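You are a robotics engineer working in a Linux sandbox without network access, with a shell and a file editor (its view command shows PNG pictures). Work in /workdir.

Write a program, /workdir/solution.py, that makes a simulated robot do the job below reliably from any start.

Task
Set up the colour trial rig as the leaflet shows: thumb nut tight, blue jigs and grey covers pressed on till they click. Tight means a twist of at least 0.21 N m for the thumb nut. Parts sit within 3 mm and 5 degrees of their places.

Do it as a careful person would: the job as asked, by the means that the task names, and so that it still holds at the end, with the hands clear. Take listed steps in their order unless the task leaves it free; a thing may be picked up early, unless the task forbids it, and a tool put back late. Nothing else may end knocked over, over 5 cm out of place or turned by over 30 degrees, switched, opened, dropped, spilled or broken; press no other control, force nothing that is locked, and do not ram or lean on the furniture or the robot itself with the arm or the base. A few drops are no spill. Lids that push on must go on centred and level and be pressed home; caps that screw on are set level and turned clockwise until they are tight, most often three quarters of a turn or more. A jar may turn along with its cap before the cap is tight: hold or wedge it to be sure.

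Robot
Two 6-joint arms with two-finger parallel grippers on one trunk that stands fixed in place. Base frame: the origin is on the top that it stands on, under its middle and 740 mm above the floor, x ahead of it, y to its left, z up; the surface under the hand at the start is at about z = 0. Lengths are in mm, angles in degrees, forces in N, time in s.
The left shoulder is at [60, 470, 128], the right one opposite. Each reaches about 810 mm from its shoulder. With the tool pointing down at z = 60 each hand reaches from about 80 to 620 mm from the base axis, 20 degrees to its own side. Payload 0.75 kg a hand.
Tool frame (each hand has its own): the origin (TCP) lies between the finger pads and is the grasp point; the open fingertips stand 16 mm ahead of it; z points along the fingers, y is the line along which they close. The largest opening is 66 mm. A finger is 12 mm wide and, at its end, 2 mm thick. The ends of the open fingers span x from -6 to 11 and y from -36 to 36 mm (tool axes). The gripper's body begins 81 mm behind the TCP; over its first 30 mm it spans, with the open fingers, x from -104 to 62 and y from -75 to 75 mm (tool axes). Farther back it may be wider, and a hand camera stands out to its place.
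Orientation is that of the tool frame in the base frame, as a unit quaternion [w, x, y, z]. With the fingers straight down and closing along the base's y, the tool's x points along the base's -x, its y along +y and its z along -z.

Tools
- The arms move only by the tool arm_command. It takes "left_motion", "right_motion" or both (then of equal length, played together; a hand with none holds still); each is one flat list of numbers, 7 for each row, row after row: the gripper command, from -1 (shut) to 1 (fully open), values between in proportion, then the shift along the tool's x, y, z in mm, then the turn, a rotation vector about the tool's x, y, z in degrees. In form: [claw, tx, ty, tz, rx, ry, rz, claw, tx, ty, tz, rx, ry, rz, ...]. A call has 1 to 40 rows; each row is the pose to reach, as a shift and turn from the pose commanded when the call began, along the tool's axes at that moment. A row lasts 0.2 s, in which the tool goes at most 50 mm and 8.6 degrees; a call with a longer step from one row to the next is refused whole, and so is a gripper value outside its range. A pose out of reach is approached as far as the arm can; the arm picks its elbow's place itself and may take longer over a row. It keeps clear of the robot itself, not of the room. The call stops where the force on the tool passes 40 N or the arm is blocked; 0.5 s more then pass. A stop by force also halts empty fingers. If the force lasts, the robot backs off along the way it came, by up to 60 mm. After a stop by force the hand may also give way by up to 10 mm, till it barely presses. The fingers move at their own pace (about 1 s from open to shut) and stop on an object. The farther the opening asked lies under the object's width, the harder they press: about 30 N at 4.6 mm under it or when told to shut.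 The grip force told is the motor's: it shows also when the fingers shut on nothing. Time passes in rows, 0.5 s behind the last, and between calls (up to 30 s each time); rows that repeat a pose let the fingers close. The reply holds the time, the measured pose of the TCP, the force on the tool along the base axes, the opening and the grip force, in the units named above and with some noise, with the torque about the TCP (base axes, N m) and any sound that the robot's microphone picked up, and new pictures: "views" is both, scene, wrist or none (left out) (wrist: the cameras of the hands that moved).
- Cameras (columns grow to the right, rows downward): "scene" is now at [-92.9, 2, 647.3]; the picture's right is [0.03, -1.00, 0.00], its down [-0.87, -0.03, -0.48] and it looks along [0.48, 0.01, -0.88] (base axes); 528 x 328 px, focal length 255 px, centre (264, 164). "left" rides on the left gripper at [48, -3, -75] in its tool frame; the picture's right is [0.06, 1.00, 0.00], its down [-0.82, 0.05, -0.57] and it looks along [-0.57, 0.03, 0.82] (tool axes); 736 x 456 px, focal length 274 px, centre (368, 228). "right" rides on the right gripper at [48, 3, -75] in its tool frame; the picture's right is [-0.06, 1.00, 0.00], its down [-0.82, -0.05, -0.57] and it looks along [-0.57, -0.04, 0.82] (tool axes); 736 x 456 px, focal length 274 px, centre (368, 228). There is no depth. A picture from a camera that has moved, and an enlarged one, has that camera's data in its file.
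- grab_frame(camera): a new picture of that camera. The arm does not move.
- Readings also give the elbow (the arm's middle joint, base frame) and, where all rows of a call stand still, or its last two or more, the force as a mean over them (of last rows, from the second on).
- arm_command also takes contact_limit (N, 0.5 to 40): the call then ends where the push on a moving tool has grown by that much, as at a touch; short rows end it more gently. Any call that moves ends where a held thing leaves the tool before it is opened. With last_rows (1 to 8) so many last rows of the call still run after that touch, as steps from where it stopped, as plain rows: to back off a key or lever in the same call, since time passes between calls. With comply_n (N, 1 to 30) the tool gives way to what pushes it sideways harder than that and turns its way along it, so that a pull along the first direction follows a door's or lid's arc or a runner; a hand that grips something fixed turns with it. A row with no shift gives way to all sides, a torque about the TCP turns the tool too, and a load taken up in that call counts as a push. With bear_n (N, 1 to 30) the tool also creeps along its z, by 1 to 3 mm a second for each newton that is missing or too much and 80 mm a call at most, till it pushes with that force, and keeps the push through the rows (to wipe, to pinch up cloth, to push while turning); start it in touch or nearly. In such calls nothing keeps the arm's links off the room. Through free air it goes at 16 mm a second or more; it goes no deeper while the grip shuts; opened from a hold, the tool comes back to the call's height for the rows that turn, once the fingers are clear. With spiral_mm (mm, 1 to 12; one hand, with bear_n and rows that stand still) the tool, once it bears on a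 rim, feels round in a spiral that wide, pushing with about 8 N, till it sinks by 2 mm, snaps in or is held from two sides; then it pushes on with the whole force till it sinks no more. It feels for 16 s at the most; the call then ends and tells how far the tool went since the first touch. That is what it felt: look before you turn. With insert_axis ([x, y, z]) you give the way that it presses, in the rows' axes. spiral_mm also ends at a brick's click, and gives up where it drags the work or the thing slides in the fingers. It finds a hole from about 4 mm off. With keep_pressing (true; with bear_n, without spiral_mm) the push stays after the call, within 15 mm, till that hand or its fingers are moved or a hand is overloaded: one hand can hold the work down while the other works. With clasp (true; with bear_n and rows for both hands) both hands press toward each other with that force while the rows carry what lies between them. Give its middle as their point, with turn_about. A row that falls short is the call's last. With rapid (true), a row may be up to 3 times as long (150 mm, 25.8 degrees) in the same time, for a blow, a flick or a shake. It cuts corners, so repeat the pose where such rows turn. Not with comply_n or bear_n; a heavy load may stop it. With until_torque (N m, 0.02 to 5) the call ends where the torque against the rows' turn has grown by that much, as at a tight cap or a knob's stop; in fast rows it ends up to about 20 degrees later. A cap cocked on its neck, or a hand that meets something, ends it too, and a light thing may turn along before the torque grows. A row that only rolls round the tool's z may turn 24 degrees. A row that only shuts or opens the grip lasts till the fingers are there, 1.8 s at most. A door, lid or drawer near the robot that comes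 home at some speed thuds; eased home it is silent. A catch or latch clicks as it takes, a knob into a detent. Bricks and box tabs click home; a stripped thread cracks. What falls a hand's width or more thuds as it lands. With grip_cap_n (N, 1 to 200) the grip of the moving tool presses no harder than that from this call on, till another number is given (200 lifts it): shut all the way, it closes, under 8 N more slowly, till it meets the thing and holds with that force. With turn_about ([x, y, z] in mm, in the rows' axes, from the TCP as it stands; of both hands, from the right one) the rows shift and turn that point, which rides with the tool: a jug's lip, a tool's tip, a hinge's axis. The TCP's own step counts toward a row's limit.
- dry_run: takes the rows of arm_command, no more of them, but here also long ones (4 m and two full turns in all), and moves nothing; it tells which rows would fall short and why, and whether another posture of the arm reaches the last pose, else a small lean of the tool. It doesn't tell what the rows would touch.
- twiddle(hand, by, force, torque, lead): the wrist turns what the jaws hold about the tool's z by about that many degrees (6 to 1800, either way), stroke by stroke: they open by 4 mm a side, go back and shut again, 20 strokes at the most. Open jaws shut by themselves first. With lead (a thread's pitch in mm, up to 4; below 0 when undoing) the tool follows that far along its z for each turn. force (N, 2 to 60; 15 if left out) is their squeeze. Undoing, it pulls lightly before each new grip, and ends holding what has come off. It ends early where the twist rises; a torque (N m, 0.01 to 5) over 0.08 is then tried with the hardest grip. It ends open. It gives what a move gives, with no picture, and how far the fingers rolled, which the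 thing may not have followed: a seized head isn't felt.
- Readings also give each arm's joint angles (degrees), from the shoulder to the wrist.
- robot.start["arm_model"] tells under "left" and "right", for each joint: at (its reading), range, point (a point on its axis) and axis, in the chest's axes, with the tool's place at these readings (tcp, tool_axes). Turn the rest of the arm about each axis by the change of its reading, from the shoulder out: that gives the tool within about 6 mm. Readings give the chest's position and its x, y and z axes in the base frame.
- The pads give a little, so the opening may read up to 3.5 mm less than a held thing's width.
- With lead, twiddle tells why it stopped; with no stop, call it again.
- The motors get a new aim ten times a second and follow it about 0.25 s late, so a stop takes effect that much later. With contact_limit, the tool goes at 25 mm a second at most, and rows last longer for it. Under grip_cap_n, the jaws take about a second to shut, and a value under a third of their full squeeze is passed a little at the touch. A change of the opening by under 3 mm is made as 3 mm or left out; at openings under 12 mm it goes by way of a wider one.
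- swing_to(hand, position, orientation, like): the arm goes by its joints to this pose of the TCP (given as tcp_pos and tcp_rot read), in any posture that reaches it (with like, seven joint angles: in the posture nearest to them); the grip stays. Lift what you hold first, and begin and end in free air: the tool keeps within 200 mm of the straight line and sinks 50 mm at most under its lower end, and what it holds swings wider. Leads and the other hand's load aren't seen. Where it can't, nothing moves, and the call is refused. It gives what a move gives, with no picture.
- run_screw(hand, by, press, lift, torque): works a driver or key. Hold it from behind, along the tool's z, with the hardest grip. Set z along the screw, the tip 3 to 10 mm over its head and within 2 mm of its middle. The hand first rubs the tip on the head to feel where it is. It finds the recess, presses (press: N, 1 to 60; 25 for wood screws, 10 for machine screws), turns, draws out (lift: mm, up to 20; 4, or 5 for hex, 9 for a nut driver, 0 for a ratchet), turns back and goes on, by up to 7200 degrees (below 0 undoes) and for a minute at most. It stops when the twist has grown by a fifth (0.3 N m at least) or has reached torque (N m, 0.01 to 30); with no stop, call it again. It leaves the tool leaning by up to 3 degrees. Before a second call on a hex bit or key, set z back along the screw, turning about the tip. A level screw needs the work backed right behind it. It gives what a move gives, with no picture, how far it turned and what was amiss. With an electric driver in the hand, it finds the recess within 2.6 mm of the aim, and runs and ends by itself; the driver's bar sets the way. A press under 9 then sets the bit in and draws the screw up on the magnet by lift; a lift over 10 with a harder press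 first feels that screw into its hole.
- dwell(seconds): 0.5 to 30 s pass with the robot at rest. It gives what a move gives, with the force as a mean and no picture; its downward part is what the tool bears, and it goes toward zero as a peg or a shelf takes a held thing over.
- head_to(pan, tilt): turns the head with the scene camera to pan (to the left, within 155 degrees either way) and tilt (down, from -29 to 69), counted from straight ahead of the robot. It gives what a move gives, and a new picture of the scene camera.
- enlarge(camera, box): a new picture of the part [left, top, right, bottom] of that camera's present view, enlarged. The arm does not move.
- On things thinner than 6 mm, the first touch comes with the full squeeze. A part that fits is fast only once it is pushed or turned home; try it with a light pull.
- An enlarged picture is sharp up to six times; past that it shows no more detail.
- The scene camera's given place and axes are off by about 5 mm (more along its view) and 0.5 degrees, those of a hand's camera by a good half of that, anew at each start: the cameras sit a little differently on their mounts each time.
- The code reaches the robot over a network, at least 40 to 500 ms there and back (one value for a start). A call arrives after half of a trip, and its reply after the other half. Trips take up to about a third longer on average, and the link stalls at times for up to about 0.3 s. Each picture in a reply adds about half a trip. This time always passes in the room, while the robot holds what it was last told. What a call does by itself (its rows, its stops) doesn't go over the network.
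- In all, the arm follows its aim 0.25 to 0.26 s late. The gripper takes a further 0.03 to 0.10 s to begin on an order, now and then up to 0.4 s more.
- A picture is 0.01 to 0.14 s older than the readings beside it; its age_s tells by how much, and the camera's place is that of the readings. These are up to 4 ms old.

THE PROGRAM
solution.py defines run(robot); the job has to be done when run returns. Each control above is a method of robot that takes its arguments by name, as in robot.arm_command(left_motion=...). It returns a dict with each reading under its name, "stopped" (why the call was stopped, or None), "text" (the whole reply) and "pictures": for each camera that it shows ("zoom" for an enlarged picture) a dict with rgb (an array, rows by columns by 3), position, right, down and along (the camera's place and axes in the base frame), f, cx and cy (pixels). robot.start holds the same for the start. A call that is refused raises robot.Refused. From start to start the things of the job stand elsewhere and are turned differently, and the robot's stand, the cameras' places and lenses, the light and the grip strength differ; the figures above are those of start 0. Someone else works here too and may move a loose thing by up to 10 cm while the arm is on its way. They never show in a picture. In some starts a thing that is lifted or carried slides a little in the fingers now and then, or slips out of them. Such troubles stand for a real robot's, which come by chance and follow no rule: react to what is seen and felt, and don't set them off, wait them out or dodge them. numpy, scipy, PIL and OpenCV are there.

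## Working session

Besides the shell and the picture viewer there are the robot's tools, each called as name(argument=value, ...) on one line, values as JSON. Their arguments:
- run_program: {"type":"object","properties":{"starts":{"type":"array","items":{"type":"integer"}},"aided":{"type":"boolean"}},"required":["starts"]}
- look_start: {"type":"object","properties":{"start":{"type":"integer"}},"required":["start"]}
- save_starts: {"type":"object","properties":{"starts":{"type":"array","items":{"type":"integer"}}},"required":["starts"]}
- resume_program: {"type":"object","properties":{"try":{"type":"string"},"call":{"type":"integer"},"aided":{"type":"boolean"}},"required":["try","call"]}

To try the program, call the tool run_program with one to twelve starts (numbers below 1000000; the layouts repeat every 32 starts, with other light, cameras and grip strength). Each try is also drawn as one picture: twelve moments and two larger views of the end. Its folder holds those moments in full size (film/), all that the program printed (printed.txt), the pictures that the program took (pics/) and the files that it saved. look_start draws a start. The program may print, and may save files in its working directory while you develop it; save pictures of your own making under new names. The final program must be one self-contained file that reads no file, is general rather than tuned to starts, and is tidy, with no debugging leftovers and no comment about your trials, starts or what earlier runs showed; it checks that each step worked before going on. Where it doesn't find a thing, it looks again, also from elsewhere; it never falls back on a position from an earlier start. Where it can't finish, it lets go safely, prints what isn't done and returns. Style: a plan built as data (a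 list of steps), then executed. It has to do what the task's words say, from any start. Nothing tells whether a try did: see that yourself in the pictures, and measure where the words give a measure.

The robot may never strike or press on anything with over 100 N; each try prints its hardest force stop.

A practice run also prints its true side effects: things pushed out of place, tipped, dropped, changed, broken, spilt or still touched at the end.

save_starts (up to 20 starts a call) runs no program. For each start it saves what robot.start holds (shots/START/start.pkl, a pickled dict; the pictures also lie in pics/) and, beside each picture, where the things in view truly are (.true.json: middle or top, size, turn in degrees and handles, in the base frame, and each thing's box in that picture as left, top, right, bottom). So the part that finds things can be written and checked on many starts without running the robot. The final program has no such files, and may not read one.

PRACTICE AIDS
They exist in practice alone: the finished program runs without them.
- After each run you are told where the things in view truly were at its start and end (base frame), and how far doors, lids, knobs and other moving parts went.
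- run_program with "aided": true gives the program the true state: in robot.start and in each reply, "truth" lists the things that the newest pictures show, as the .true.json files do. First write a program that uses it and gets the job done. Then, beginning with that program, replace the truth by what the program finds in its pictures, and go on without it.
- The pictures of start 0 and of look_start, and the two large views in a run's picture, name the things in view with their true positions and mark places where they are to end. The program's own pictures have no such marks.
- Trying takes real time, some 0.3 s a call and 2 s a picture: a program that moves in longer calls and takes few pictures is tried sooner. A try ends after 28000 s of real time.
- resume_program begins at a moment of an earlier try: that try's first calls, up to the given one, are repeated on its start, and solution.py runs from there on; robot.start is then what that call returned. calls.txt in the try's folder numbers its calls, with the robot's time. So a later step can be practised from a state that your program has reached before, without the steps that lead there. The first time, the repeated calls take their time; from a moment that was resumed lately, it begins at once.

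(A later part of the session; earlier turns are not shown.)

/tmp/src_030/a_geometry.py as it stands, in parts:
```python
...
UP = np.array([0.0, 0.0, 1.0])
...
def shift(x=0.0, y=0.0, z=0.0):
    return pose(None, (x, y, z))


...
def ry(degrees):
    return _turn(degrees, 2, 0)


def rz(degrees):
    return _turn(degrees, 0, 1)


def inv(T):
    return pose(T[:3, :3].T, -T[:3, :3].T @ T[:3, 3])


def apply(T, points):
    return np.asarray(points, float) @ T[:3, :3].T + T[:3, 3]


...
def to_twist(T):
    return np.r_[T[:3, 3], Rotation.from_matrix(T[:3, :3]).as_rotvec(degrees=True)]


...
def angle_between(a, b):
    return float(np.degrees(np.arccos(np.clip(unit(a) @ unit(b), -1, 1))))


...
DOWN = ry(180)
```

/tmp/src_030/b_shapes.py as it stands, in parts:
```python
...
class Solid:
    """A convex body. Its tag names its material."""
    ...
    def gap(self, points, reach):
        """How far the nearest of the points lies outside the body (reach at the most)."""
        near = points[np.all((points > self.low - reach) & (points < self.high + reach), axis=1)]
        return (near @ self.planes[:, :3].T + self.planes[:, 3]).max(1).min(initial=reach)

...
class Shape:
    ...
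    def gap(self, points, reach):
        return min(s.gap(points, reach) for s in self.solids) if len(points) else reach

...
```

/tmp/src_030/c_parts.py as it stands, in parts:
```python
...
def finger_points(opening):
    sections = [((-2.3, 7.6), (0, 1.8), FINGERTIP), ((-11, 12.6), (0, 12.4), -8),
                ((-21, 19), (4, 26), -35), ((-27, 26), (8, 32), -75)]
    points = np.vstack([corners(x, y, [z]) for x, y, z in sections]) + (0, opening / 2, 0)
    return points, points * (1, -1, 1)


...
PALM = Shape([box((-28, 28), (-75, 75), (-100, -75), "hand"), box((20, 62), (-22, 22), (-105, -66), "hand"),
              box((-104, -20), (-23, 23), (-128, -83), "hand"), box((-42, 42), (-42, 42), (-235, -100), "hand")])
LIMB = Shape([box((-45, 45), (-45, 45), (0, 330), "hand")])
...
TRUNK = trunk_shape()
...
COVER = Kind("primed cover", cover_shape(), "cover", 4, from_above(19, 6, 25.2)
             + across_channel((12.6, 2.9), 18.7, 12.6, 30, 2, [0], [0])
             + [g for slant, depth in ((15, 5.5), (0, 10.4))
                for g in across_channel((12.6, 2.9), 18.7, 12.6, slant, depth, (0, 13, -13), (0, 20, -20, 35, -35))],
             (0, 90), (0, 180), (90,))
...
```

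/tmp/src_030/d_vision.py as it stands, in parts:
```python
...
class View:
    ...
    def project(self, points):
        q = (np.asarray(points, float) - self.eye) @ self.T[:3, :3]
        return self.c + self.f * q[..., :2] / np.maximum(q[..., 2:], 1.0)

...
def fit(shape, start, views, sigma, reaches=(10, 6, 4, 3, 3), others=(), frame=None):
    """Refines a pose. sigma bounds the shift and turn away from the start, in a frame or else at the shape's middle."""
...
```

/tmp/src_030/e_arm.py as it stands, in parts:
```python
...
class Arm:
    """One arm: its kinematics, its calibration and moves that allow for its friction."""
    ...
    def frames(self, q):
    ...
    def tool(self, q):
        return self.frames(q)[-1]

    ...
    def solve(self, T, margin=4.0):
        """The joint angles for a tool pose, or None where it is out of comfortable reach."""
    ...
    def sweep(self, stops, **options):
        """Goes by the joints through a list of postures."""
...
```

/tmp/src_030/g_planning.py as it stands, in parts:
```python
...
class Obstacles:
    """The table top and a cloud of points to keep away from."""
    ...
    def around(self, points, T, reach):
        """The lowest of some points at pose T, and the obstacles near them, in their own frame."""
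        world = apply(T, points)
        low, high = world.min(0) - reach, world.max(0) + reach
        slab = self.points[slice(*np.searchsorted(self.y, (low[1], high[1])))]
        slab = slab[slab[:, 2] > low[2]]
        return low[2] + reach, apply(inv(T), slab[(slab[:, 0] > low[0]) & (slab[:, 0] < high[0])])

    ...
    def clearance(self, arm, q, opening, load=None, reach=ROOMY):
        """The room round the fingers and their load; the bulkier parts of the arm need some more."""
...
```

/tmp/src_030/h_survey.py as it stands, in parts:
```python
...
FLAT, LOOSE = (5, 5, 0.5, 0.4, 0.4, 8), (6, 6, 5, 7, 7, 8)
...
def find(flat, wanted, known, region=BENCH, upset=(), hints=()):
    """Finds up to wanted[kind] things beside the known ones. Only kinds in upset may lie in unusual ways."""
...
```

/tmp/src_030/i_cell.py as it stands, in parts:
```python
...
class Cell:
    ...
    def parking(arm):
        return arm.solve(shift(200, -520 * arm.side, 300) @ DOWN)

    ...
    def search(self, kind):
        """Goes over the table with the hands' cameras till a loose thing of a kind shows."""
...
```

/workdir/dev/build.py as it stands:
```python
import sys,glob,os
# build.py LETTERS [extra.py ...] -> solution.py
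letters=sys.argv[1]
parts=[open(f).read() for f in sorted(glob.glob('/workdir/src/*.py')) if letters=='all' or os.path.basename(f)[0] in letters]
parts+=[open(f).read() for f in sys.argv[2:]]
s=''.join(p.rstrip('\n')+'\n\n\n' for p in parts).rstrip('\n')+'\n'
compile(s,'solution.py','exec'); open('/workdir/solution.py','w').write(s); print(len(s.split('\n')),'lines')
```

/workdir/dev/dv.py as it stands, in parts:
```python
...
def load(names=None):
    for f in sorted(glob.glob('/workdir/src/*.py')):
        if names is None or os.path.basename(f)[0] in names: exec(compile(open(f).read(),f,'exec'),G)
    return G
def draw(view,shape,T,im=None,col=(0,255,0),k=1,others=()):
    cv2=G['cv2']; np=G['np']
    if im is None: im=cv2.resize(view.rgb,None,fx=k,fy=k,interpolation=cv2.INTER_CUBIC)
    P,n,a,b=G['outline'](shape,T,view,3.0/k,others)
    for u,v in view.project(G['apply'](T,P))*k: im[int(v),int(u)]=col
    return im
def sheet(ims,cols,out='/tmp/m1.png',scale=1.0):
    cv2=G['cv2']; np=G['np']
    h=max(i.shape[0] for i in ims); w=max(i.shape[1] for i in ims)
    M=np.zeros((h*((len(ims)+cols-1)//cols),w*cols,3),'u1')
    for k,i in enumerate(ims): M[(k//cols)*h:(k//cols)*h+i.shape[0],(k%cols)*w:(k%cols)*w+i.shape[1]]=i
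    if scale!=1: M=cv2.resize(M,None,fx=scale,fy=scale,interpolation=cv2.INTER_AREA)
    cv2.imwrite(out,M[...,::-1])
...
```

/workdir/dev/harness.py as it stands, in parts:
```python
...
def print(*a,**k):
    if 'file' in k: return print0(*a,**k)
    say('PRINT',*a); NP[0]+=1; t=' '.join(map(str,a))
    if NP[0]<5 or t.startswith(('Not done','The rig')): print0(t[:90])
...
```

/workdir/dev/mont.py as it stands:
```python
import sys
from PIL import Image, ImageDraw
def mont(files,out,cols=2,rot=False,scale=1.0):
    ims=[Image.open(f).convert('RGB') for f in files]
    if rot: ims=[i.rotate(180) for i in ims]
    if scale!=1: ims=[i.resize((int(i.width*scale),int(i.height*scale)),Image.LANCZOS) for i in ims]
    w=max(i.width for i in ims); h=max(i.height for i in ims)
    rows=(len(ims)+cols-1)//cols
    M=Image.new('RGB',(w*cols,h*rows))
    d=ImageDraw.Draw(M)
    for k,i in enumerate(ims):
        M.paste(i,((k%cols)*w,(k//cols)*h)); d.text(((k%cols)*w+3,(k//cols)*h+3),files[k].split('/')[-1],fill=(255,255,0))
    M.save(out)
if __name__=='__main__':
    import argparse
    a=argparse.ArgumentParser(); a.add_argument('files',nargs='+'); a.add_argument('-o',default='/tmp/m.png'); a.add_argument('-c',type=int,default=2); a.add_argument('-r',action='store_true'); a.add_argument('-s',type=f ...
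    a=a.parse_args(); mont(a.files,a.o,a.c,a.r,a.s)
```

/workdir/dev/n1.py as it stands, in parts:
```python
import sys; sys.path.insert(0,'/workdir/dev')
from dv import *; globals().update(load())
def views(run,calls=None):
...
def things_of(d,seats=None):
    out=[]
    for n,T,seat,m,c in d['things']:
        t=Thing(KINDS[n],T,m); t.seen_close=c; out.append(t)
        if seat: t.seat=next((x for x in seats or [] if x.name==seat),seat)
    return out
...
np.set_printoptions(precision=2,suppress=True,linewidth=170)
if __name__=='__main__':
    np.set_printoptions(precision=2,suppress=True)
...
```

```bash
cd /workdir && cat > dev/x_dry.py <<'E'
import pickle
def run(robot):
    arms=[Arm(robot,'left'),Arm(robot,'right')]
    for arm in arms: arm.sweep([Cell.parking(arm)])
    rng=np.random.default_rng(1); out=[]; arm=arms[1]; n=0
    while n<60:
        if n%2: a=rng.uniform(-60,130); p=arm.shoulder*(1,1,0)+rz(a)[:3,0]*rng.uniform(110,230)
        else: p=rz(rng.uniform(-100,60))[:3,0]*rng.uniform(70,220)
        p[2]=rng.uniform(15,120)
        T=shift(*p)@rz(rng.uniform(0,360))@ry(rng.uniform(0,50))@rz(rng.uniform(0,360))@DOWN
        q=arm.solve(T)
        if q is None: continue
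        path=[arm.tool(x) for x in np.linspace(arm.q,q,12)[1:]]
        rows=[[1,*to_twist(inv(arm.command)@P)] for P in path]
        try: r=robot.dry_run(right_motion=np.ravel(rows).tolist())
        except robot.Refused as e: print('refused',e); continue
        n+=1; out.append((q,{k:v for k,v in r.items() if k not in('truth','pictures')}))
    pickle.dump(out,open('dry.pkl','wb'))
E
python3 dev/build.py all dev/x_dry.py
```

```text
2257 lines
```

run_program(starts=[0], aided=true)

```text
start 0: the program ran to its end; ended at 21 s after 62 calls; force stops 0; side effects: none; picture: runs/031_start0/film.png
truly, at the start (base frame, mm): drive wheel middle [228.0, 205.0, 12.0], turned -20.0 degrees; spray shield middle [435.0, 223.0, 10.0], turned -2.0 degrees; wheel spindle middle [300.0, 390.0, 41.0], turned 118.0 degrees; drip cone middle [469.0, -65.0, 10.0], turned -49.0 degrees; wheel spindle middle [138.0, 262.0, 41.0], turned -170.0 degrees; drip cone middle [160.0, -61.0, 10.0], turned 20.0 degrees; wheel spindle middle [109.0, 98.0, 41.0], turned -74.0 degrees; drip cone middle [350.0, -211.0, 10.0], turned 166.0 degrees; wheel spindle middle [614.0, 316.0, 41.0], turned 70.0 degrees; drip cone middle [183.0, 88.0, 10.0], turned -50.0 degrees; thumb nut middle [212.0, 21.0, 8.0], turned 163.0 degrees; trial jig middle [504.0, 87.0, 8.0], turned -43.0 degrees; primed cover middle [259.0, -108.0, 12.0], turned -170.0 degrees; trial jig middle [513.0, -449.0, 8.0], turned 133.0 degrees; primed cover middle [308.0, -461.0, 12.0], turned 0.0 degrees; trial jig middle [109.0, -179.0, 8.0], turned 68.0 degrees
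truly, at the end (base frame, mm): drive wheel middle [228.0, 205.0, 12.0], turned -20.0 degrees; spray shield middle [435.0, 223.0, 10.0], turned -2.0 degrees; wheel spindle middle [300.0, 390.0, 41.0], turned 118.0 degrees; drip cone middle [469.0, -65.0, 10.0], turned -49.0 degrees; wheel spindle middle [138.0, 262.0, 41.0], turned -170.0 degrees; drip cone middle [160.0, -61.0, 10.0], turned 20.0 degrees; wheel spindle middle [109.0, 98.0, 41.0], turned -74.0 degrees; drip cone middle [350.0, -211.0, 10.0], turned 166.0 degrees; wheel spindle middle [614.0, 316.0, 41.0], turned 70.0 degrees; drip cone middle [183.0, 88.0, 10.0], turned -50.0 degrees; thumb nut middle [212.0, 21.0, 8.0], turned 163.0 degrees; trial jig middle [504.0, 87.0, 8.0], turned -43.0 degrees; primed cover middle [259.0, -108.0, 12.0], turned -170.0 degrees; trial jig middle [513.0, -449.0, 8.0], turned 133.0 degrees; primed cover middle [308.0, -461.0, 12.0], turned 0.0 degrees; trial jig middle [109.0, -179.0, 8.0], turned 68.0 degrees
```

```bash
cd /workdir && python3 -c "
import pickle,glob
o=pickle.load(open(sorted(glob.glob('runs/*/dry.pkl'))[-1],'rb'))
print(o[0][1].keys())
for q,r in o[:24]: print(q.round(),r['text'][:420])
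"
```

```text
dict_keys(['stopped', 'text', 'every row is in reach'])
[ 63.  24.  97.  18.  62. -79.] every row is in reach
[  61.  -14.  147.   29.   76. -158.] right hand would fall short: row 10, 11 (row 10: joint 6 at its end (1 is at the shoulder); short by 7.0 mm and 53.0 degrees; another posture of the arm reaches the last pose)
[ 82.   7. 118.  -8.  56. 138.] every row is in reach
[ 14. -42. 155. -26.  71. -71.] right hand would fall short: row 11 (row 11: the arm would meet the robot's body; short by 12.0 mm and 7.0 degrees; no clear posture reaches the last pose from here; it does with the tool turned by [-22.0, 18.0, -10.0] degrees about the base axes)
[ 86.  12. 114.  30.  72. 102.] every row is in reach
[ 90. -47. 155. -27.  72.   4.] every row is in reach
[  92.  -13.  133.    3.   51. -122.] right hand would fall short: row 10, 11 (row 10: joint 6 at its end (1 is at the shoulder); short by 12.0 mm and 66.0 degrees; another posture of the arm reaches the last pose)
[ -38.   -8.  136.    8.   95. -160.] every row is in reach
[ 84.  -3. 119.   8.  63. -80.] every row is in reach
[ 72. -22. 151.  31.  72.  77.] every row is in reach
[ 86.  51.  35.   9. 110. -85.] every row is in reach
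[  55.  -29.  153.   12.   64. -104.] right hand would fall short: row 10, 11 (row 10: the arm would meet the robot's body; short by 29.0 mm and 12.0 degrees; no clear posture reaches the last pose from here)
[106. -12. 147. -42.  20.  86.] every row is in reach
[111.  -8. 129.  -6.  85. -81.] right hand would fall short: row 11 (row 11: joint 6 at its end (1 is at the shoulder); short by 15.0 mm and 111.0 degrees; another posture of the arm reaches the last pose)
[ 87.  56.  35.  11.  95. 146.] every row is in reach
[109. -17. 152. -23.  73. 165.] right hand would fall short: row 9, 10, 11 (row 9: the arm would meet the robot's body; short by 12.0 mm and 3.0 degrees; no clear posture reaches the last pose from here)
[ 99.  21.  98.  -4.  76. 140.] every row is in reach
[148. -39. 154. -32.  51. -78.] right hand would fall short: row 9, 10, 11 (row 9: joint 6 at its end (1 is at the shoulder); short by 14.0 mm and 76.0 degrees; another posture of the arm reaches the last pose)
[  85.   36.   77.  -12.   67. -134.] right hand would fall short: row 9, 10, 11 (row 9: joint 6 at its end (1 is at the shoulder); short by 18.0 mm and 67.0 degrees; another posture of the arm reaches the last pose)
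[ 11. -19. 152.  35.  50.  17.] every row is in reach
[  87.   48.   50.    4.   77. -123.] right hand would fall short: row 10, 11 (row 10: joint 6 at its end (1 is at the shoulder); short by 23.0 mm and 69.0 degrees; another posture of the arm reaches the last pose)
[-34. -12. 145.   8.  65.  28.] every row is in reach
[ 80.  42.  58. -10.  97.  -9.] every row is in reach
[ -1. -34. 153. -35.  44. 114.] every row is in reach
```

```bash
cd /workdir && cat > dev/x_dry.py <<'E'
import pickle
def run(robot):
    arms=[Arm(robot,'left'),Arm(robot,'right')]
    for arm in arms: arm.sweep([Cell.parking(arm)])
    rng=np.random.default_rng(int(abs(robot.start['right_tcp_pos'][0])*10)); out=[]; n=0
    ob=Obstacles([TRUNK.cloud])
    for arm in arms[::-1]:
      s=arm.side; arm.sweep([arm.solve(shift(260,-270*s,200)@rz(45*s)@DOWN)],opening=40); n=0
      while n<(900 if s>0 else 300):
        if n%2: a=rng.uniform(-60,150); p=arm.shoulder*(1,1,0)+rz(a*s)[:3,0]*rng.uniform(100,240)
        else: p=rz(s*rng.uniform(-110,70))[:3,0]*rng.uniform(60,240)
        p[2]=rng.uniform(15,120) if rng.random()<0.8 else rng.uniform(120,300)
        T=shift(*p)@rz(rng.uniform(0,360))@ry(rng.uniform(0,65))@rz(rng.uniform(0,360))@DOWN
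        q=arm.solve(T)
        if q is None or ob.clearance(arm,q,40)<0 or abs(q[3])>90: continue
        rows=[]; last=np.zeros(3)
        for x in np.linspace(arm.q,q,13)[1:]:
            t=to_twist(inv(arm.command)@arm.tool(x)); a=np.linalg.norm(t[3:])
            t[3:]=min((t[3:]*(1+k*360/max(a,1e-6)) for k in (0,-1,1)),key=lambda v:np.linalg.norm(v-last)); last=t[3:].copy(); rows.append([0.2,*t])
        try: r=robot.dry_run(**{arm.name+'_motion':np.ravel(rows).tolist()})
        except robot.Refused as e: continue
        n+=1; out.append((arm.name,q,r['text'],arm.q))
      arm.sweep([Cell.parking(arm)])
    pickle.dump(out,open('dry.pkl','wb'))
E
python3 dev/build.py all dev/x_dry.py
```

```text
2263 lines
```

run_program(starts=[0,1], aided=true)

```text
start 0: the program ran to its end; ended at 260 s after 1206 calls; force stops 0; side effects: none; picture: runs/032_start0/film.png
truly, at the start (base frame, mm): drive wheel middle [228.0, 205.0, 12.0], turned -20.0 degrees; spray shield middle [435.0, 223.0, 10.0], turned -2.0 degrees; wheel spindle middle [300.0, 390.0, 41.0], turned 118.0 degrees; drip cone middle [469.0, -65.0, 10.0], turned -49.0 degrees; wheel spindle middle [138.0, 262.0, 41.0], turned -170.0 degrees; drip cone middle [160.0, -61.0, 10.0], turned 20.0 degrees; wheel spindle middle [109.0, 98.0, 41.0], turned -74.0 degrees; drip cone middle [350.0, -211.0, 10.0], turned 166.0 degrees; wheel spindle middle [614.0, 316.0, 41.0], turned 70.0 degrees; drip cone middle [183.0, 88.0, 10.0], turned -50.0 degrees; thumb nut middle [212.0, 21.0, 8.0], turned 163.0 degrees; trial jig middle [504.0, 87.0, 8.0], turned -43.0 degrees; primed cover middle [259.0, -108.0, 12.0], turned -170.0 degrees; trial jig middle [513.0, -449.0, 8.0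], turned 133.0 degrees; primed cover middle [308.0, -461.0, 12.0], turned 0.0 degrees; trial jig middle [109.0, -179.0, 8.0], turned 68.0 degrees
truly, at the end (base frame, mm): drive wheel middle [228.0, 205.0, 12.0], turned -20.0 degrees; spray shield middle [435.0, 223.0, 10.0], turned -2.0 degrees; wheel spindle middle [300.0, 390.0, 41.0], turned 118.0 degrees; drip cone middle [469.0, -65.0, 10.0], turned -49.0 degrees; wheel spindle middle [138.0, 262.0, 41.0], turned -170.0 degrees; drip cone middle [160.0, -61.0, 10.0], turned 20.0 degrees; wheel spindle middle [109.0, 98.0, 41.0], turned -74.0 degrees; drip cone middle [350.0, -211.0, 10.0], turned 166.0 degrees; wheel spindle middle [614.0, 316.0, 41.0], turned 70.0 degrees; drip cone middle [183.0, 88.0, 10.0], turned -50.0 degrees; thumb nut middle [212.0, 21.0, 8.0], turned 163.0 degrees; trial jig middle [504.0, 87.0, 8.0], turned -43.0 degrees; primed cover middle [259.0, -108.0, 12.0], turned -170.0 degrees; trial jig middle [513.0, -449.0, 8.0], turned 133.0 degrees; primed cover middle [308.0, -461.0, 12.0], turned 0.0 degrees; trial jig middle [109.0, -179.0, 8.0], turned 68.0 degrees

start 1: the program ran to its end; ended at 174 s after 1206 calls; force stops 0; side effects: none; picture: runs/032_start1/film.png
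truly, at the start (base frame, mm): drive wheel middle [174.0, 94.0, 12.0], turned 66.0 degrees; spray shield middle [371.0, 256.0, 10.0], turned -13.0 degrees; wheel spindle middle [189.0, 417.0, 41.0], turned 73.0 degrees; drip cone middle [493.0, 71.0, 10.0], turned 10.0 degrees; wheel spindle middle [169.0, 296.0, 41.0], turned -95.0 degrees; drip cone middle [311.0, -317.0, 10.0], turned -45.0 degrees; wheel spindle middle [463.0, 424.0, 41.0], turned -96.0 degrees; drip cone middle [223.0, -73.0, 10.0], turned -78.0 degrees; wheel spindle middle [642.0, 338.0, 41.0], turned -106.0 degrees; drip cone middle [144.0, -311.0, 10.0], turned 108.0 degrees; thumb nut middle [500.0, -63.0, 8.0], turned -51.0 degrees; trial jig middle [506.0, -385.0, 8.0], turned -86.0 degrees; primed cover middle [256.0, -426.0, 12.0], turned -41.0 degrees; trial jig middle [282.0, -154.0, 8.0], turned -161.0 degrees; primed cover middle [346.0, -444.0, 12.0], turned -136.0 degrees; trial jig middle [569.0, -308.0, 8.0], turned -64.0 degrees
truly, at the end (base frame, mm): drive wheel middle [174.0, 94.0, 12.0], turned 66.0 degrees; spray shield middle [371.0, 256.0, 10.0], turned -13.0 degrees; wheel spindle middle [189.0, 417.0, 41.0], turned 73.0 degrees; drip cone middle [493.0, 71.0, 10.0], turned 10.0 degrees; wheel spindle middle [169.0, 296.0, 41.0], turned -95.0 degrees; drip cone middle [311.0, -317.0, 10.0], turned -45.0 degrees; wheel spindle middle [463.0, 424.0, 41.0], turned -96.0 degrees; drip cone middle [223.0, -73.0, 10.0], turned -78.0 degrees; wheel spindle middle [642.0, 338.0, 41.0], turned -106.0 degrees; drip cone middle [144.0, -311.0, 10.0], turned 108.0 degrees; thumb nut middle [500.0, -63.0, 8.0], turned -51.0 degrees; trial jig middle [506.0, -385.0, 8.0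], turned -86.0 degrees; primed cover middle [256.0, -426.0, 12.0], turned -41.0 degrees; trial jig middle [282.0, -154.0, 8.0], turned -161.0 degrees; primed cover middle [346.0, -444.0, 12.0], turned -136.0 degrees; trial jig middle [569.0, -308.0, 8.0], turned -64.0 degrees
```

```bash
cd /workdir; python3 -c "
import pickle,glob,re,collections
o=sum((pickle.load(open(f,'rb')) for f in glob.glob('runs/032*/dry.pkl')),[])
print(len(o),collections.Counter((a,(re.findall(r'\(row \d+: ([^;]*)',t) or ['ok'])[0]) for a,q,t,_ in o))
"
```

```text
2400 Counter({('right', 'ok'): 1670, ('left', 'ok'): 556, ('right', "the arm would meet the robot's body"): 130, ('left', "the arm would meet the robot's body"): 44})
```

```bash
cd /workdir && cat > /tmp/b.py <<'E'
import sys; sys.path.insert(0,'/workdir/dev')
from n1 import *
import re,collections
o=sum((pickle.load(open(f,'rb')) for f in glob.glob('runs/032*/dry.pkl')),[])
def mk(name):
    a=Arm.__new__(Arm); a.name=name; a.side=1 if name=='right' else -1; a.shoulder=np.array([60,-470.*a.side,128]); a.stand=np.zeros(3); a.offsets=np.zeros(6); return a
A={n:mk(n) for n in('left','right')}
D=[]
pts=TRUNK.cloud; pole=Obstacles([pts[np.abs(pts[:,1])<200]]); stand=Obstacles([pts[np.abs(pts[:,1])>200]])
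def g(ob,shape,T):
    h,near=ob.around(shape.points,T,120); return shape.gap(near,120)
FS=Shape([Solid(p,'hand') for p in finger_points(40)])
for name,q,t,q0 in o:
    arm=A[name]; F=arm.frames(q); T=F[-1]
    m=re.search(r'row ([\d, to]+) \(',t); bad=bool(m and '12' in m.group(1))
    ob=pole if abs(T[1,3])<245 else stand
    D.append((name,q,bad,ob is pole,g(ob,FS,T),g(ob,PALM,T),g(ob,LIMB,F[2]),T,t))
pickle.dump(D,open('/tmp/D.pkl','wb'))
if __name__=='__main__':
  for ispole in (True,False):
    print('pole' if ispole else 'stand')
    S=[d for d in D if d[3]==ispole]
    for d in sorted([d for d in S if d[2]],key=lambda d:-min(d[4:6]))[:22]: print(d[0],d[1].round(),np.round(d[4:7]),d[7][:3,3].round(),d[8][d[8].find('row'):][:18],re.findall('short by [\d.]+ mm',d[8]))
    m=np.array([min(d[4:6]) for d in S]); b=np.array([d[2] for d in S])
    for lo in range(0,120,10): k=(m>=lo)&(m<lo+10); print(lo,k.sum(),b[k].sum())
E
python3 /tmp/b.py
```

```text
pole
right [113.  28.  89.  -9. 113.   7.] [38. 26. 14.] [ -39. -175.  105.] row 10, 11, 12 (ro ['short by 25.0 mm']
right [125.  29. 102. -48.  80.  13.] [17. 27. 96.] [-27. -87.  44.] row 9, 10, 11, 12  ['short by 26.0 mm']
right [120.  28.  99. -44.  94.  33.] [32. 13. 67.] [  10. -109.   82.] row 10, 11, 12 (ro ['short by 17.0 mm']
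right [116.  32.  83. -20. 119.  -8.] [27. 10. 30.] [ -29. -152.  114.] row 9, 10, 11, 12  ['short by 7.0 mm']
right [111.   8. 110. -19.  69.   6.] [53.  7. 34.] [  -6. -121.   87.] row 11, 12 (row 11 ['short by 26.0 mm']
right [ 86.  28.  91. -22.  66. -63.] [72.  7. 39.] [159. -33.  29.] row 12 (row 12: th ['short by 8.0 mm']
right [ 89.   8. 113.  25.  46.  94.] [ 4. 11. 51.] [  6. -61.  76.] row 12 (row 12: th ['short by 4.0 mm']
right [121.  20. 109. -50.  65. -25.] [ 3. 14. 77.] [-19. -74.  55.] row 9, 10, 11, 12  ['short by 25.0 mm']
left [ 69.  30. 104.  76.  61. -17.] [  2.  51. 120.] [ 63. -19.  52.] row 12 (row 12: th ['short by 8.0 mm']
right [84. 37. 69. 17. 80. 81.] [ 1. 11. 64.] [55. 29. 60.] row 12 (row 12: th ['short by 5.0 mm']
left [  77.   27.   97.   47.   82. -141.] [ 1. 18. 71.] [ 3. 60. 72.] row 12 (row 12: th ['short by 13.0 mm']
0 74 8
10 120 2
20 133 1
30 128 0
40 112 0
50 123 0
60 92 0
70 102 0
80 94 0
90 65 0
100 44 0
110 22 0
stand
right [-33. -17. 142.  -7.  79. -28.] [ 31.  37. 120.] [ 163. -567.   80.] row 12 (row 12: th ['short by 3.0 mm']
right [136.  -3. 137. -17.  92. 136.] [ 31.  45. 120.] [  13. -344.   89.] row 12 (row 12: th ['short by 10.0 mm']
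right [  78.    2.  136.   16.   93. -149.] [ 30.  57. 120.] [  32. -337.   84.] row 12 (row 12: th ['short by 8.0 mm']
right [ 27. -19. 143.   2.  78. -34.] [ 30.  30. 120.] [ 175. -402.   79.] row 12 (row 12: th ['short by 7.0 mm']
right [102.   6. 132.  -6. 103. 165.] [ 28.  94. 120.] [  55. -350.  100.] row 12 (row 12: th ['short by 10.0 mm']
right [127.   2. 137.  -8.  83. 107.] [ 28.  41. 120.] [   1. -348.   54.] row 12 (row 12: th ['short by 14.0 mm']
right [ -2.   5. 134.  -5.  88. -63.] [ 28.  59. 120.] [ 195. -492.   59.] row 12 (row 12: th ['short by 6.0 mm']
right [-61. -11. 143.  16.  79.  24.] [ 27.  36. 118.] [ 169. -555.   68.] row 12 (row 12: th ['short by 11.0 mm']
left [-33.  -3. 139.   6.  80.  -5.] [ 27.  51. 120.] [181. 526.  54.] row 12 (row 12: th ['short by 5.0 mm']
right [-54.  -3. 144.  27.  85.   2.] [ 26.  37. 113.] [ 196. -504.   73.] row 12 (row 12: th ['short by 8.0 mm']
right [136.  13. 131.  -9.  97. -11.] [ 26.  34. 114.] [ -12. -357.   68.] row 12 (row 12: th ['short by 9.0 mm']
left [ -76.  -15.  156.   47.   48. -129.] [41. 26. 66.] [209. 614.  34.] row 12 (row 12: th ['short by 4.0 mm']
right [ 31.   1. 140. -19.  84. 119.] [ 26.  45. 120.] [ 195. -464.   59.] row 12 (row 12: th ['short by 6.0 mm']
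right [104. -30. 161. -57.  44. -71.] [45. 26. 45.] [ 128. -260.   72.] row 12 (row 12: th ['short by 5.0 mm']
left [-23.  -2. 150.  56.  58.  88.] [70. 24. 91.] [283. 413.  33.] row 12 (row 12: th ['short by 7.0 mm']
left [108. -30. 154.  -5.  55. -84.] [26. 24. 75.] [ 28. 321.  49.] row 12 (row 12: th ['short by 7.0 mm']
right [  9.  -4. 155.  68.  55. 133.] [48. 24. 69.] [ 219. -293.   37.] row 11, 12 (row 11 ['short by 4.0 mm']
right [108. -31. 145.   6.  80.  74.] [ 26.  23. 118.] [   4. -357.  101.] row 12 (row 12: th ['short by 7.0 mm']
right [ 117.  -26.  155.    1.   49. -106.] [23. 23. 69.] [ -16. -329.   35.] row 12 (row 12: th ['short by 12.0 mm']
right [114.  -7. 144. -19.  85.  38.] [ 23.  31. 112.] [  79. -352.   72.] row 12 (row 12: th ['short by 5.0 mm']
right [ 68.   7. 141. -24.  87. 121.] [ 22.  43. 120.] [ 174. -401.   57.] row 11, 12 (row 11 ['short by 3.0 mm']
right [ 93.  12. 132.  -2.  99. -48.] [ 22.  84. 120.] [  61. -349.   76.] row 12 (row 12: th ['short by 16.0 mm']
0 93 62
10 161 73
20 150 26
30 141 2
40 135 0
50 109 0
60 103 0
70 87 0
80 71 0
90 44 0
100 22 0
110 21 0/tmp/b.py:23: SyntaxWarning: invalid escape sequence '\d'
  for d in sorted([d for d in S if d[2]],key=lambda d:-min(d[4:6]))[:22]: print(d[0],d[1].round(),np.round(d[4:7]),d[7][:3,3].round(),d[8][d[8].find('row'):][:18],re.findall('short by [\d.]+ mm',d[8]))
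```

```bash
cd /workdir && python3 dev/mont.py runs/030_start12/v_0860_stock.jpg runs/030_start12/v_0862_stock.jpg runs/030_start12/v_0864_stock.jpg runs/030_start13/v_0828_stock.jpg -c 2 2>&1 | tail -1; ls runs/030_start13 | grep -E "v_08[0-3]"; sed -n '/^\[811\] STEP/,/^\[830\]/p' runs/030_start13/trace.txt | cut -c1-220
```

```text
v_0811_stock.jpg
v_0813_stock.jpg
v_0820_grip.jpg
v_0823_grip.jpg
v_0828_stock.jpg
v_0830_stock.jpg
v_0835_grip.jpg
v_0838_grip.jpg
v_0838_sight.jpg
[811] STEP put_on far left cover cpu 525
[811] MOVE 3.1s primed cover [149. -66.  13.] right to (147.1 -61.8 4.7 | tilt 22.0 yaw 30.0) cost 6.7 grasp 8 open 40.58320137979413 40.58320137979413 [ 73.  45.  54.   7. 110. -76.] [ 87.  42.  69. -20. 101.  59.]
[811] CARRY primed cover right grasp 8 (141.3 -79.5 12.7 | tilt 89.9 yaw 150.3) to (147.1 -61.8 4.7 | tilt 22.0 yaw 30.0)
[812]   r n=28 to [165.5 -32.8  79. ] err [-2.7  0.7 -3.4] 0.3deg F [-1.  2.  2.] Mz 0.00 w 39.5 
[813]  stock 0.5s cover 0.77 [150 -66  13] t90 d0.8
[814]   r n=3 to [163.2 -37.6  68.4] err [-0.7  0.1  1.2] 0.4deg F [ 4. 13. -1.] Mz 0.03 w 39.5 
[815]   r n=5 to [154.8 -52.4  38.9] err [-0.2 -0.5  0.9] 0.2deg F [ 4. 10. -2.] Mz 0.00 w 39.5 
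[816]   r n=5 to [151.3 -58.5  26.8] err [-0.4  0.1  1.4] 0.1deg F [ 3.  9. -1.] Mz 0.07 w 39.5 
[817]   r n=1 to [151.3 -58.5  26.8] err [-0.4 -0.5 -1.5] 0.2deg F [-2. -8. -0.] Mz -0.03 w 39.5 
[818]   r n=1 to [151.3 -58.5  26.8] err [-0.2  0.3  0. ] 0.3deg F [ 0.  1. -4.] Mz 0.01 w 39.5 
[819]   open 0.0 -> 33.9  33N moved [0.6 1.7 2.6]
[820]  grip 0.87 n=180 change [ 0.1 -0.6  1.7  0.3 -0.3 -0. ]
[821]   r n=4 to [151.7 -56.5  44.5] err [-0.9 -0.6 -0.3] 0.4deg F [ 0.  1. -4.] Mz 0.03 w 33.9 
[822]   r n=30 to [146.6 -56.6  46.1] err [ 0.7  0.6 -0.7] 0.3deg F [1. 2. 2.] Mz -0.01 w 33.9 
[823]  grip 0.79 n=178 change [ 0.2 -0.  -0.  -0.1 -0.6  0.2]
[824]   r n=3 to [146.6 -56.6  38.4] err [-0.6 -0.8 -1. ] 0.3deg F [-0. -0.  1.] Mz -0.02 w 33.9 
[825]   r n=4 to [146.6 -56.6  31.9] err [ 0.4  0.3 -0.8] 0.1deg F [-1. -8.  1.] Mz -0.08 w 33.9 
[826]   open 40.6 -> 40.9  0N moved [ 0.   0.1 -0.5]
[827]   r n=8 to [128.5 -24.2  77.9] err [-0.1 -0.7 -1.6] 0.3deg F [  0. -12.   0.] Mz 0.04 w 40.9 
[828]  stock 0.6s cover 0.79 [148 -63  15] t0 d5.9
[828] MOVE 0.3s primed cover [148. -63.  15.] right final cost 3.3 grasp 4 open 39.2 39.2 [ 88.   8. 110. -22.  53.  70.] [ 48.  29.  51.  14.  85. -42.]
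[829]   r n=8 to [128.8 -74.   86.5] err [ 0.1 -0.4  0.5] 0.5deg F [-0.  7. -0.] Mz -0.07 w 40.9 
[830]  stock 0.4s cover 0.86 [149 -63  15] t0 d0.7
```

View /tmp/m.png

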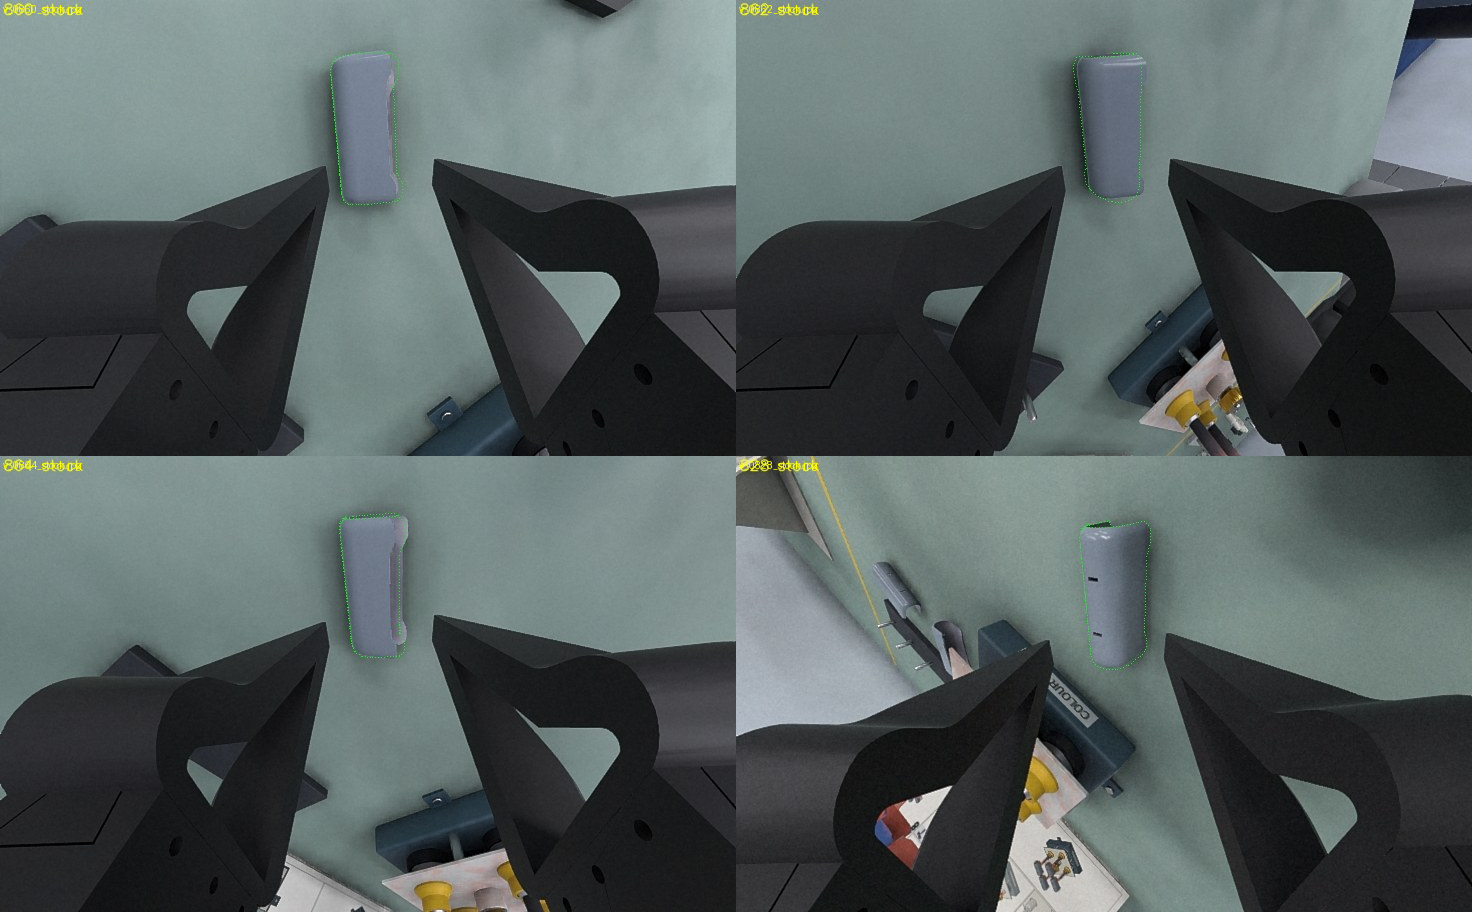

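```bash
cd /workdir && cat > /tmp/a.py <<'E'
import sys; sys.path.insert(0,'/workdir/dev')
from n1 import *
ims=[]
for V in views('030_start12',[847,860,862,864]):
    if V.d['arm']=='scene': continue
    things=things_of(V.d)
    c=[t for t in things if t.kind is COVER and t.seat is None][0]
    T=c.T if abs(angle_between(c.T[:3,2],UP)-90)<20 else last
    last=T
    res=[]
    for dx in (-4,0,4):
      for dy in (-4,0,4):
        r=fit(COVER.shape,shift(dx,dy)@T,[V],FLAT,(8,5,4,3,3)); res.append(r)
    r=max(res,key=lambda r:r.support); r2=fit(COVER.shape,r.T,[V],LOOSE,(8,5,4,3,3))
    print(V.d['call'],[round(x.support,2) for x in res],apply(r.T,COVER.shape.centre),r2.support,to_twist(inv(r.T)@r2.T),[(t['centre'],t['yaw'],t['tilt']) for t in V.d['truth'] if 'cover' in t['name']][:1])
    u,v=(V.project(apply(r.T,COVER.shape.centre))*4).astype(int)
    ims.append(draw(V,COVER.shape,r.T,k=4)[max(v-350,0):v+350,u-180:u+180])
sheet(ims,4)
E
python3 /tmp/a.py
```

```text
847 [0.5, 0.95, 0.95, 0.3, 0.95, 0.95, 0.35, 0.69, 0.7] [ 294.37 -543.88   11.42] 0.9713117480278015 [-0.08 -1.36  0.01 -3.37 -0.17  0.82] [([298.0, -542.0, 12.0], 10.0, 90)]
860 [0.09, 0.16, 0.16, 0.62, 0.3, 0.05, 0.62, 0.62, 0.49] [ 274.87 -394.83   12.51] 0.8401255011558533 [-0.07  3.36  0.34 12.3  -0.18  2.51] [([277.0, -393.0, 13.0], 61.0, 112)]
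862 [0.56, 0.65, 0.35, 0.65, 0.65, 0.48, 0.59, 0.6, 0.49] [ 274.72 -395.02   12.47] 0.8160656690597534 [ 1.16 -6.14 -3.11  2.23 -1.17  2.42] [([277.0, -393.0, 13.0], 61.0, 112)]
864 [0.42, 0.66, 0.35, 0.66, 0.66, 0.65, 0.41, 0.41, 0.59] [ 274.8 -394.6   12.5] 0.7132548093795776 [ 0.38 -0.31 -0.21 -6.84  0.19  3.59] [([277.0, -393.0, 13.0], 61.0, 112)]
```

View /tmp/m1.png

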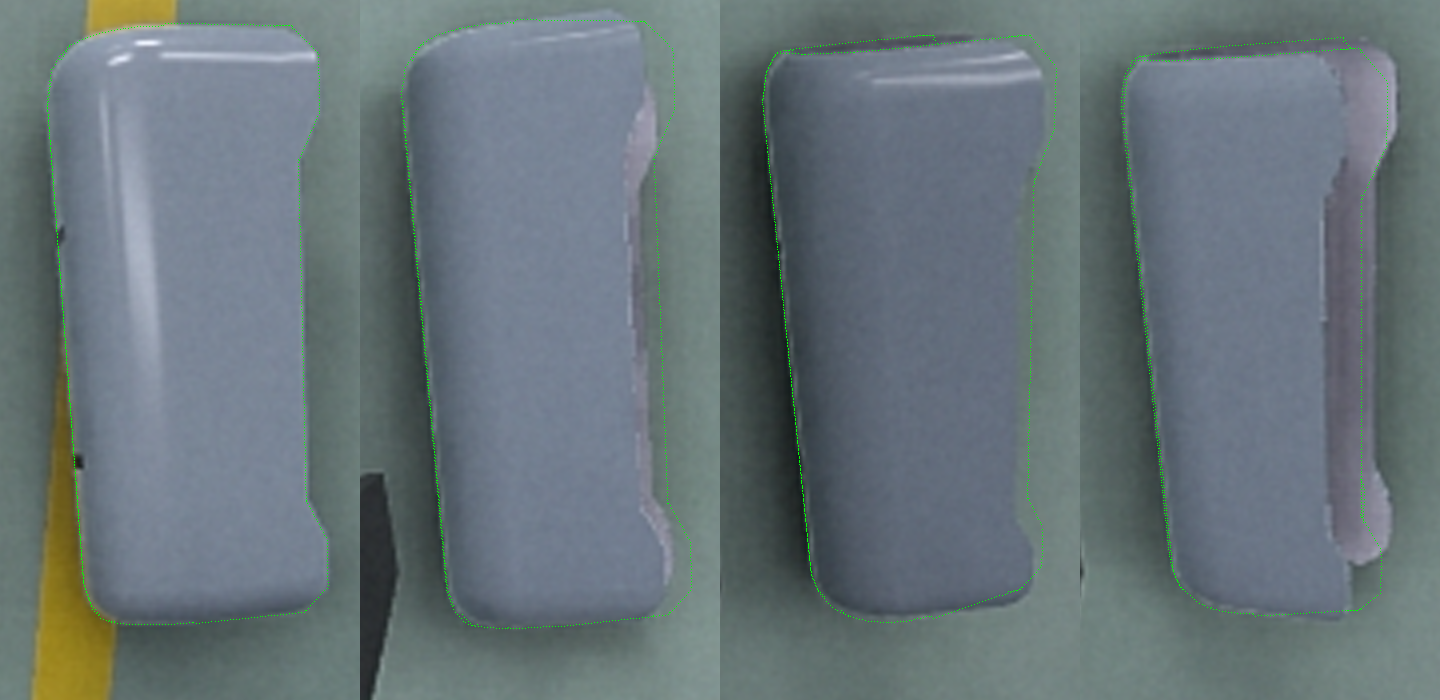

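```bash
cd /workdir && sed -n '/^\[7[0-9][0-9]\] STEP put_on near left cover/,/^\[776\] TROUBLE/p' runs/030_start2/trace.txt | cut -c1-190 | head -75
```

```text
(no output)
```

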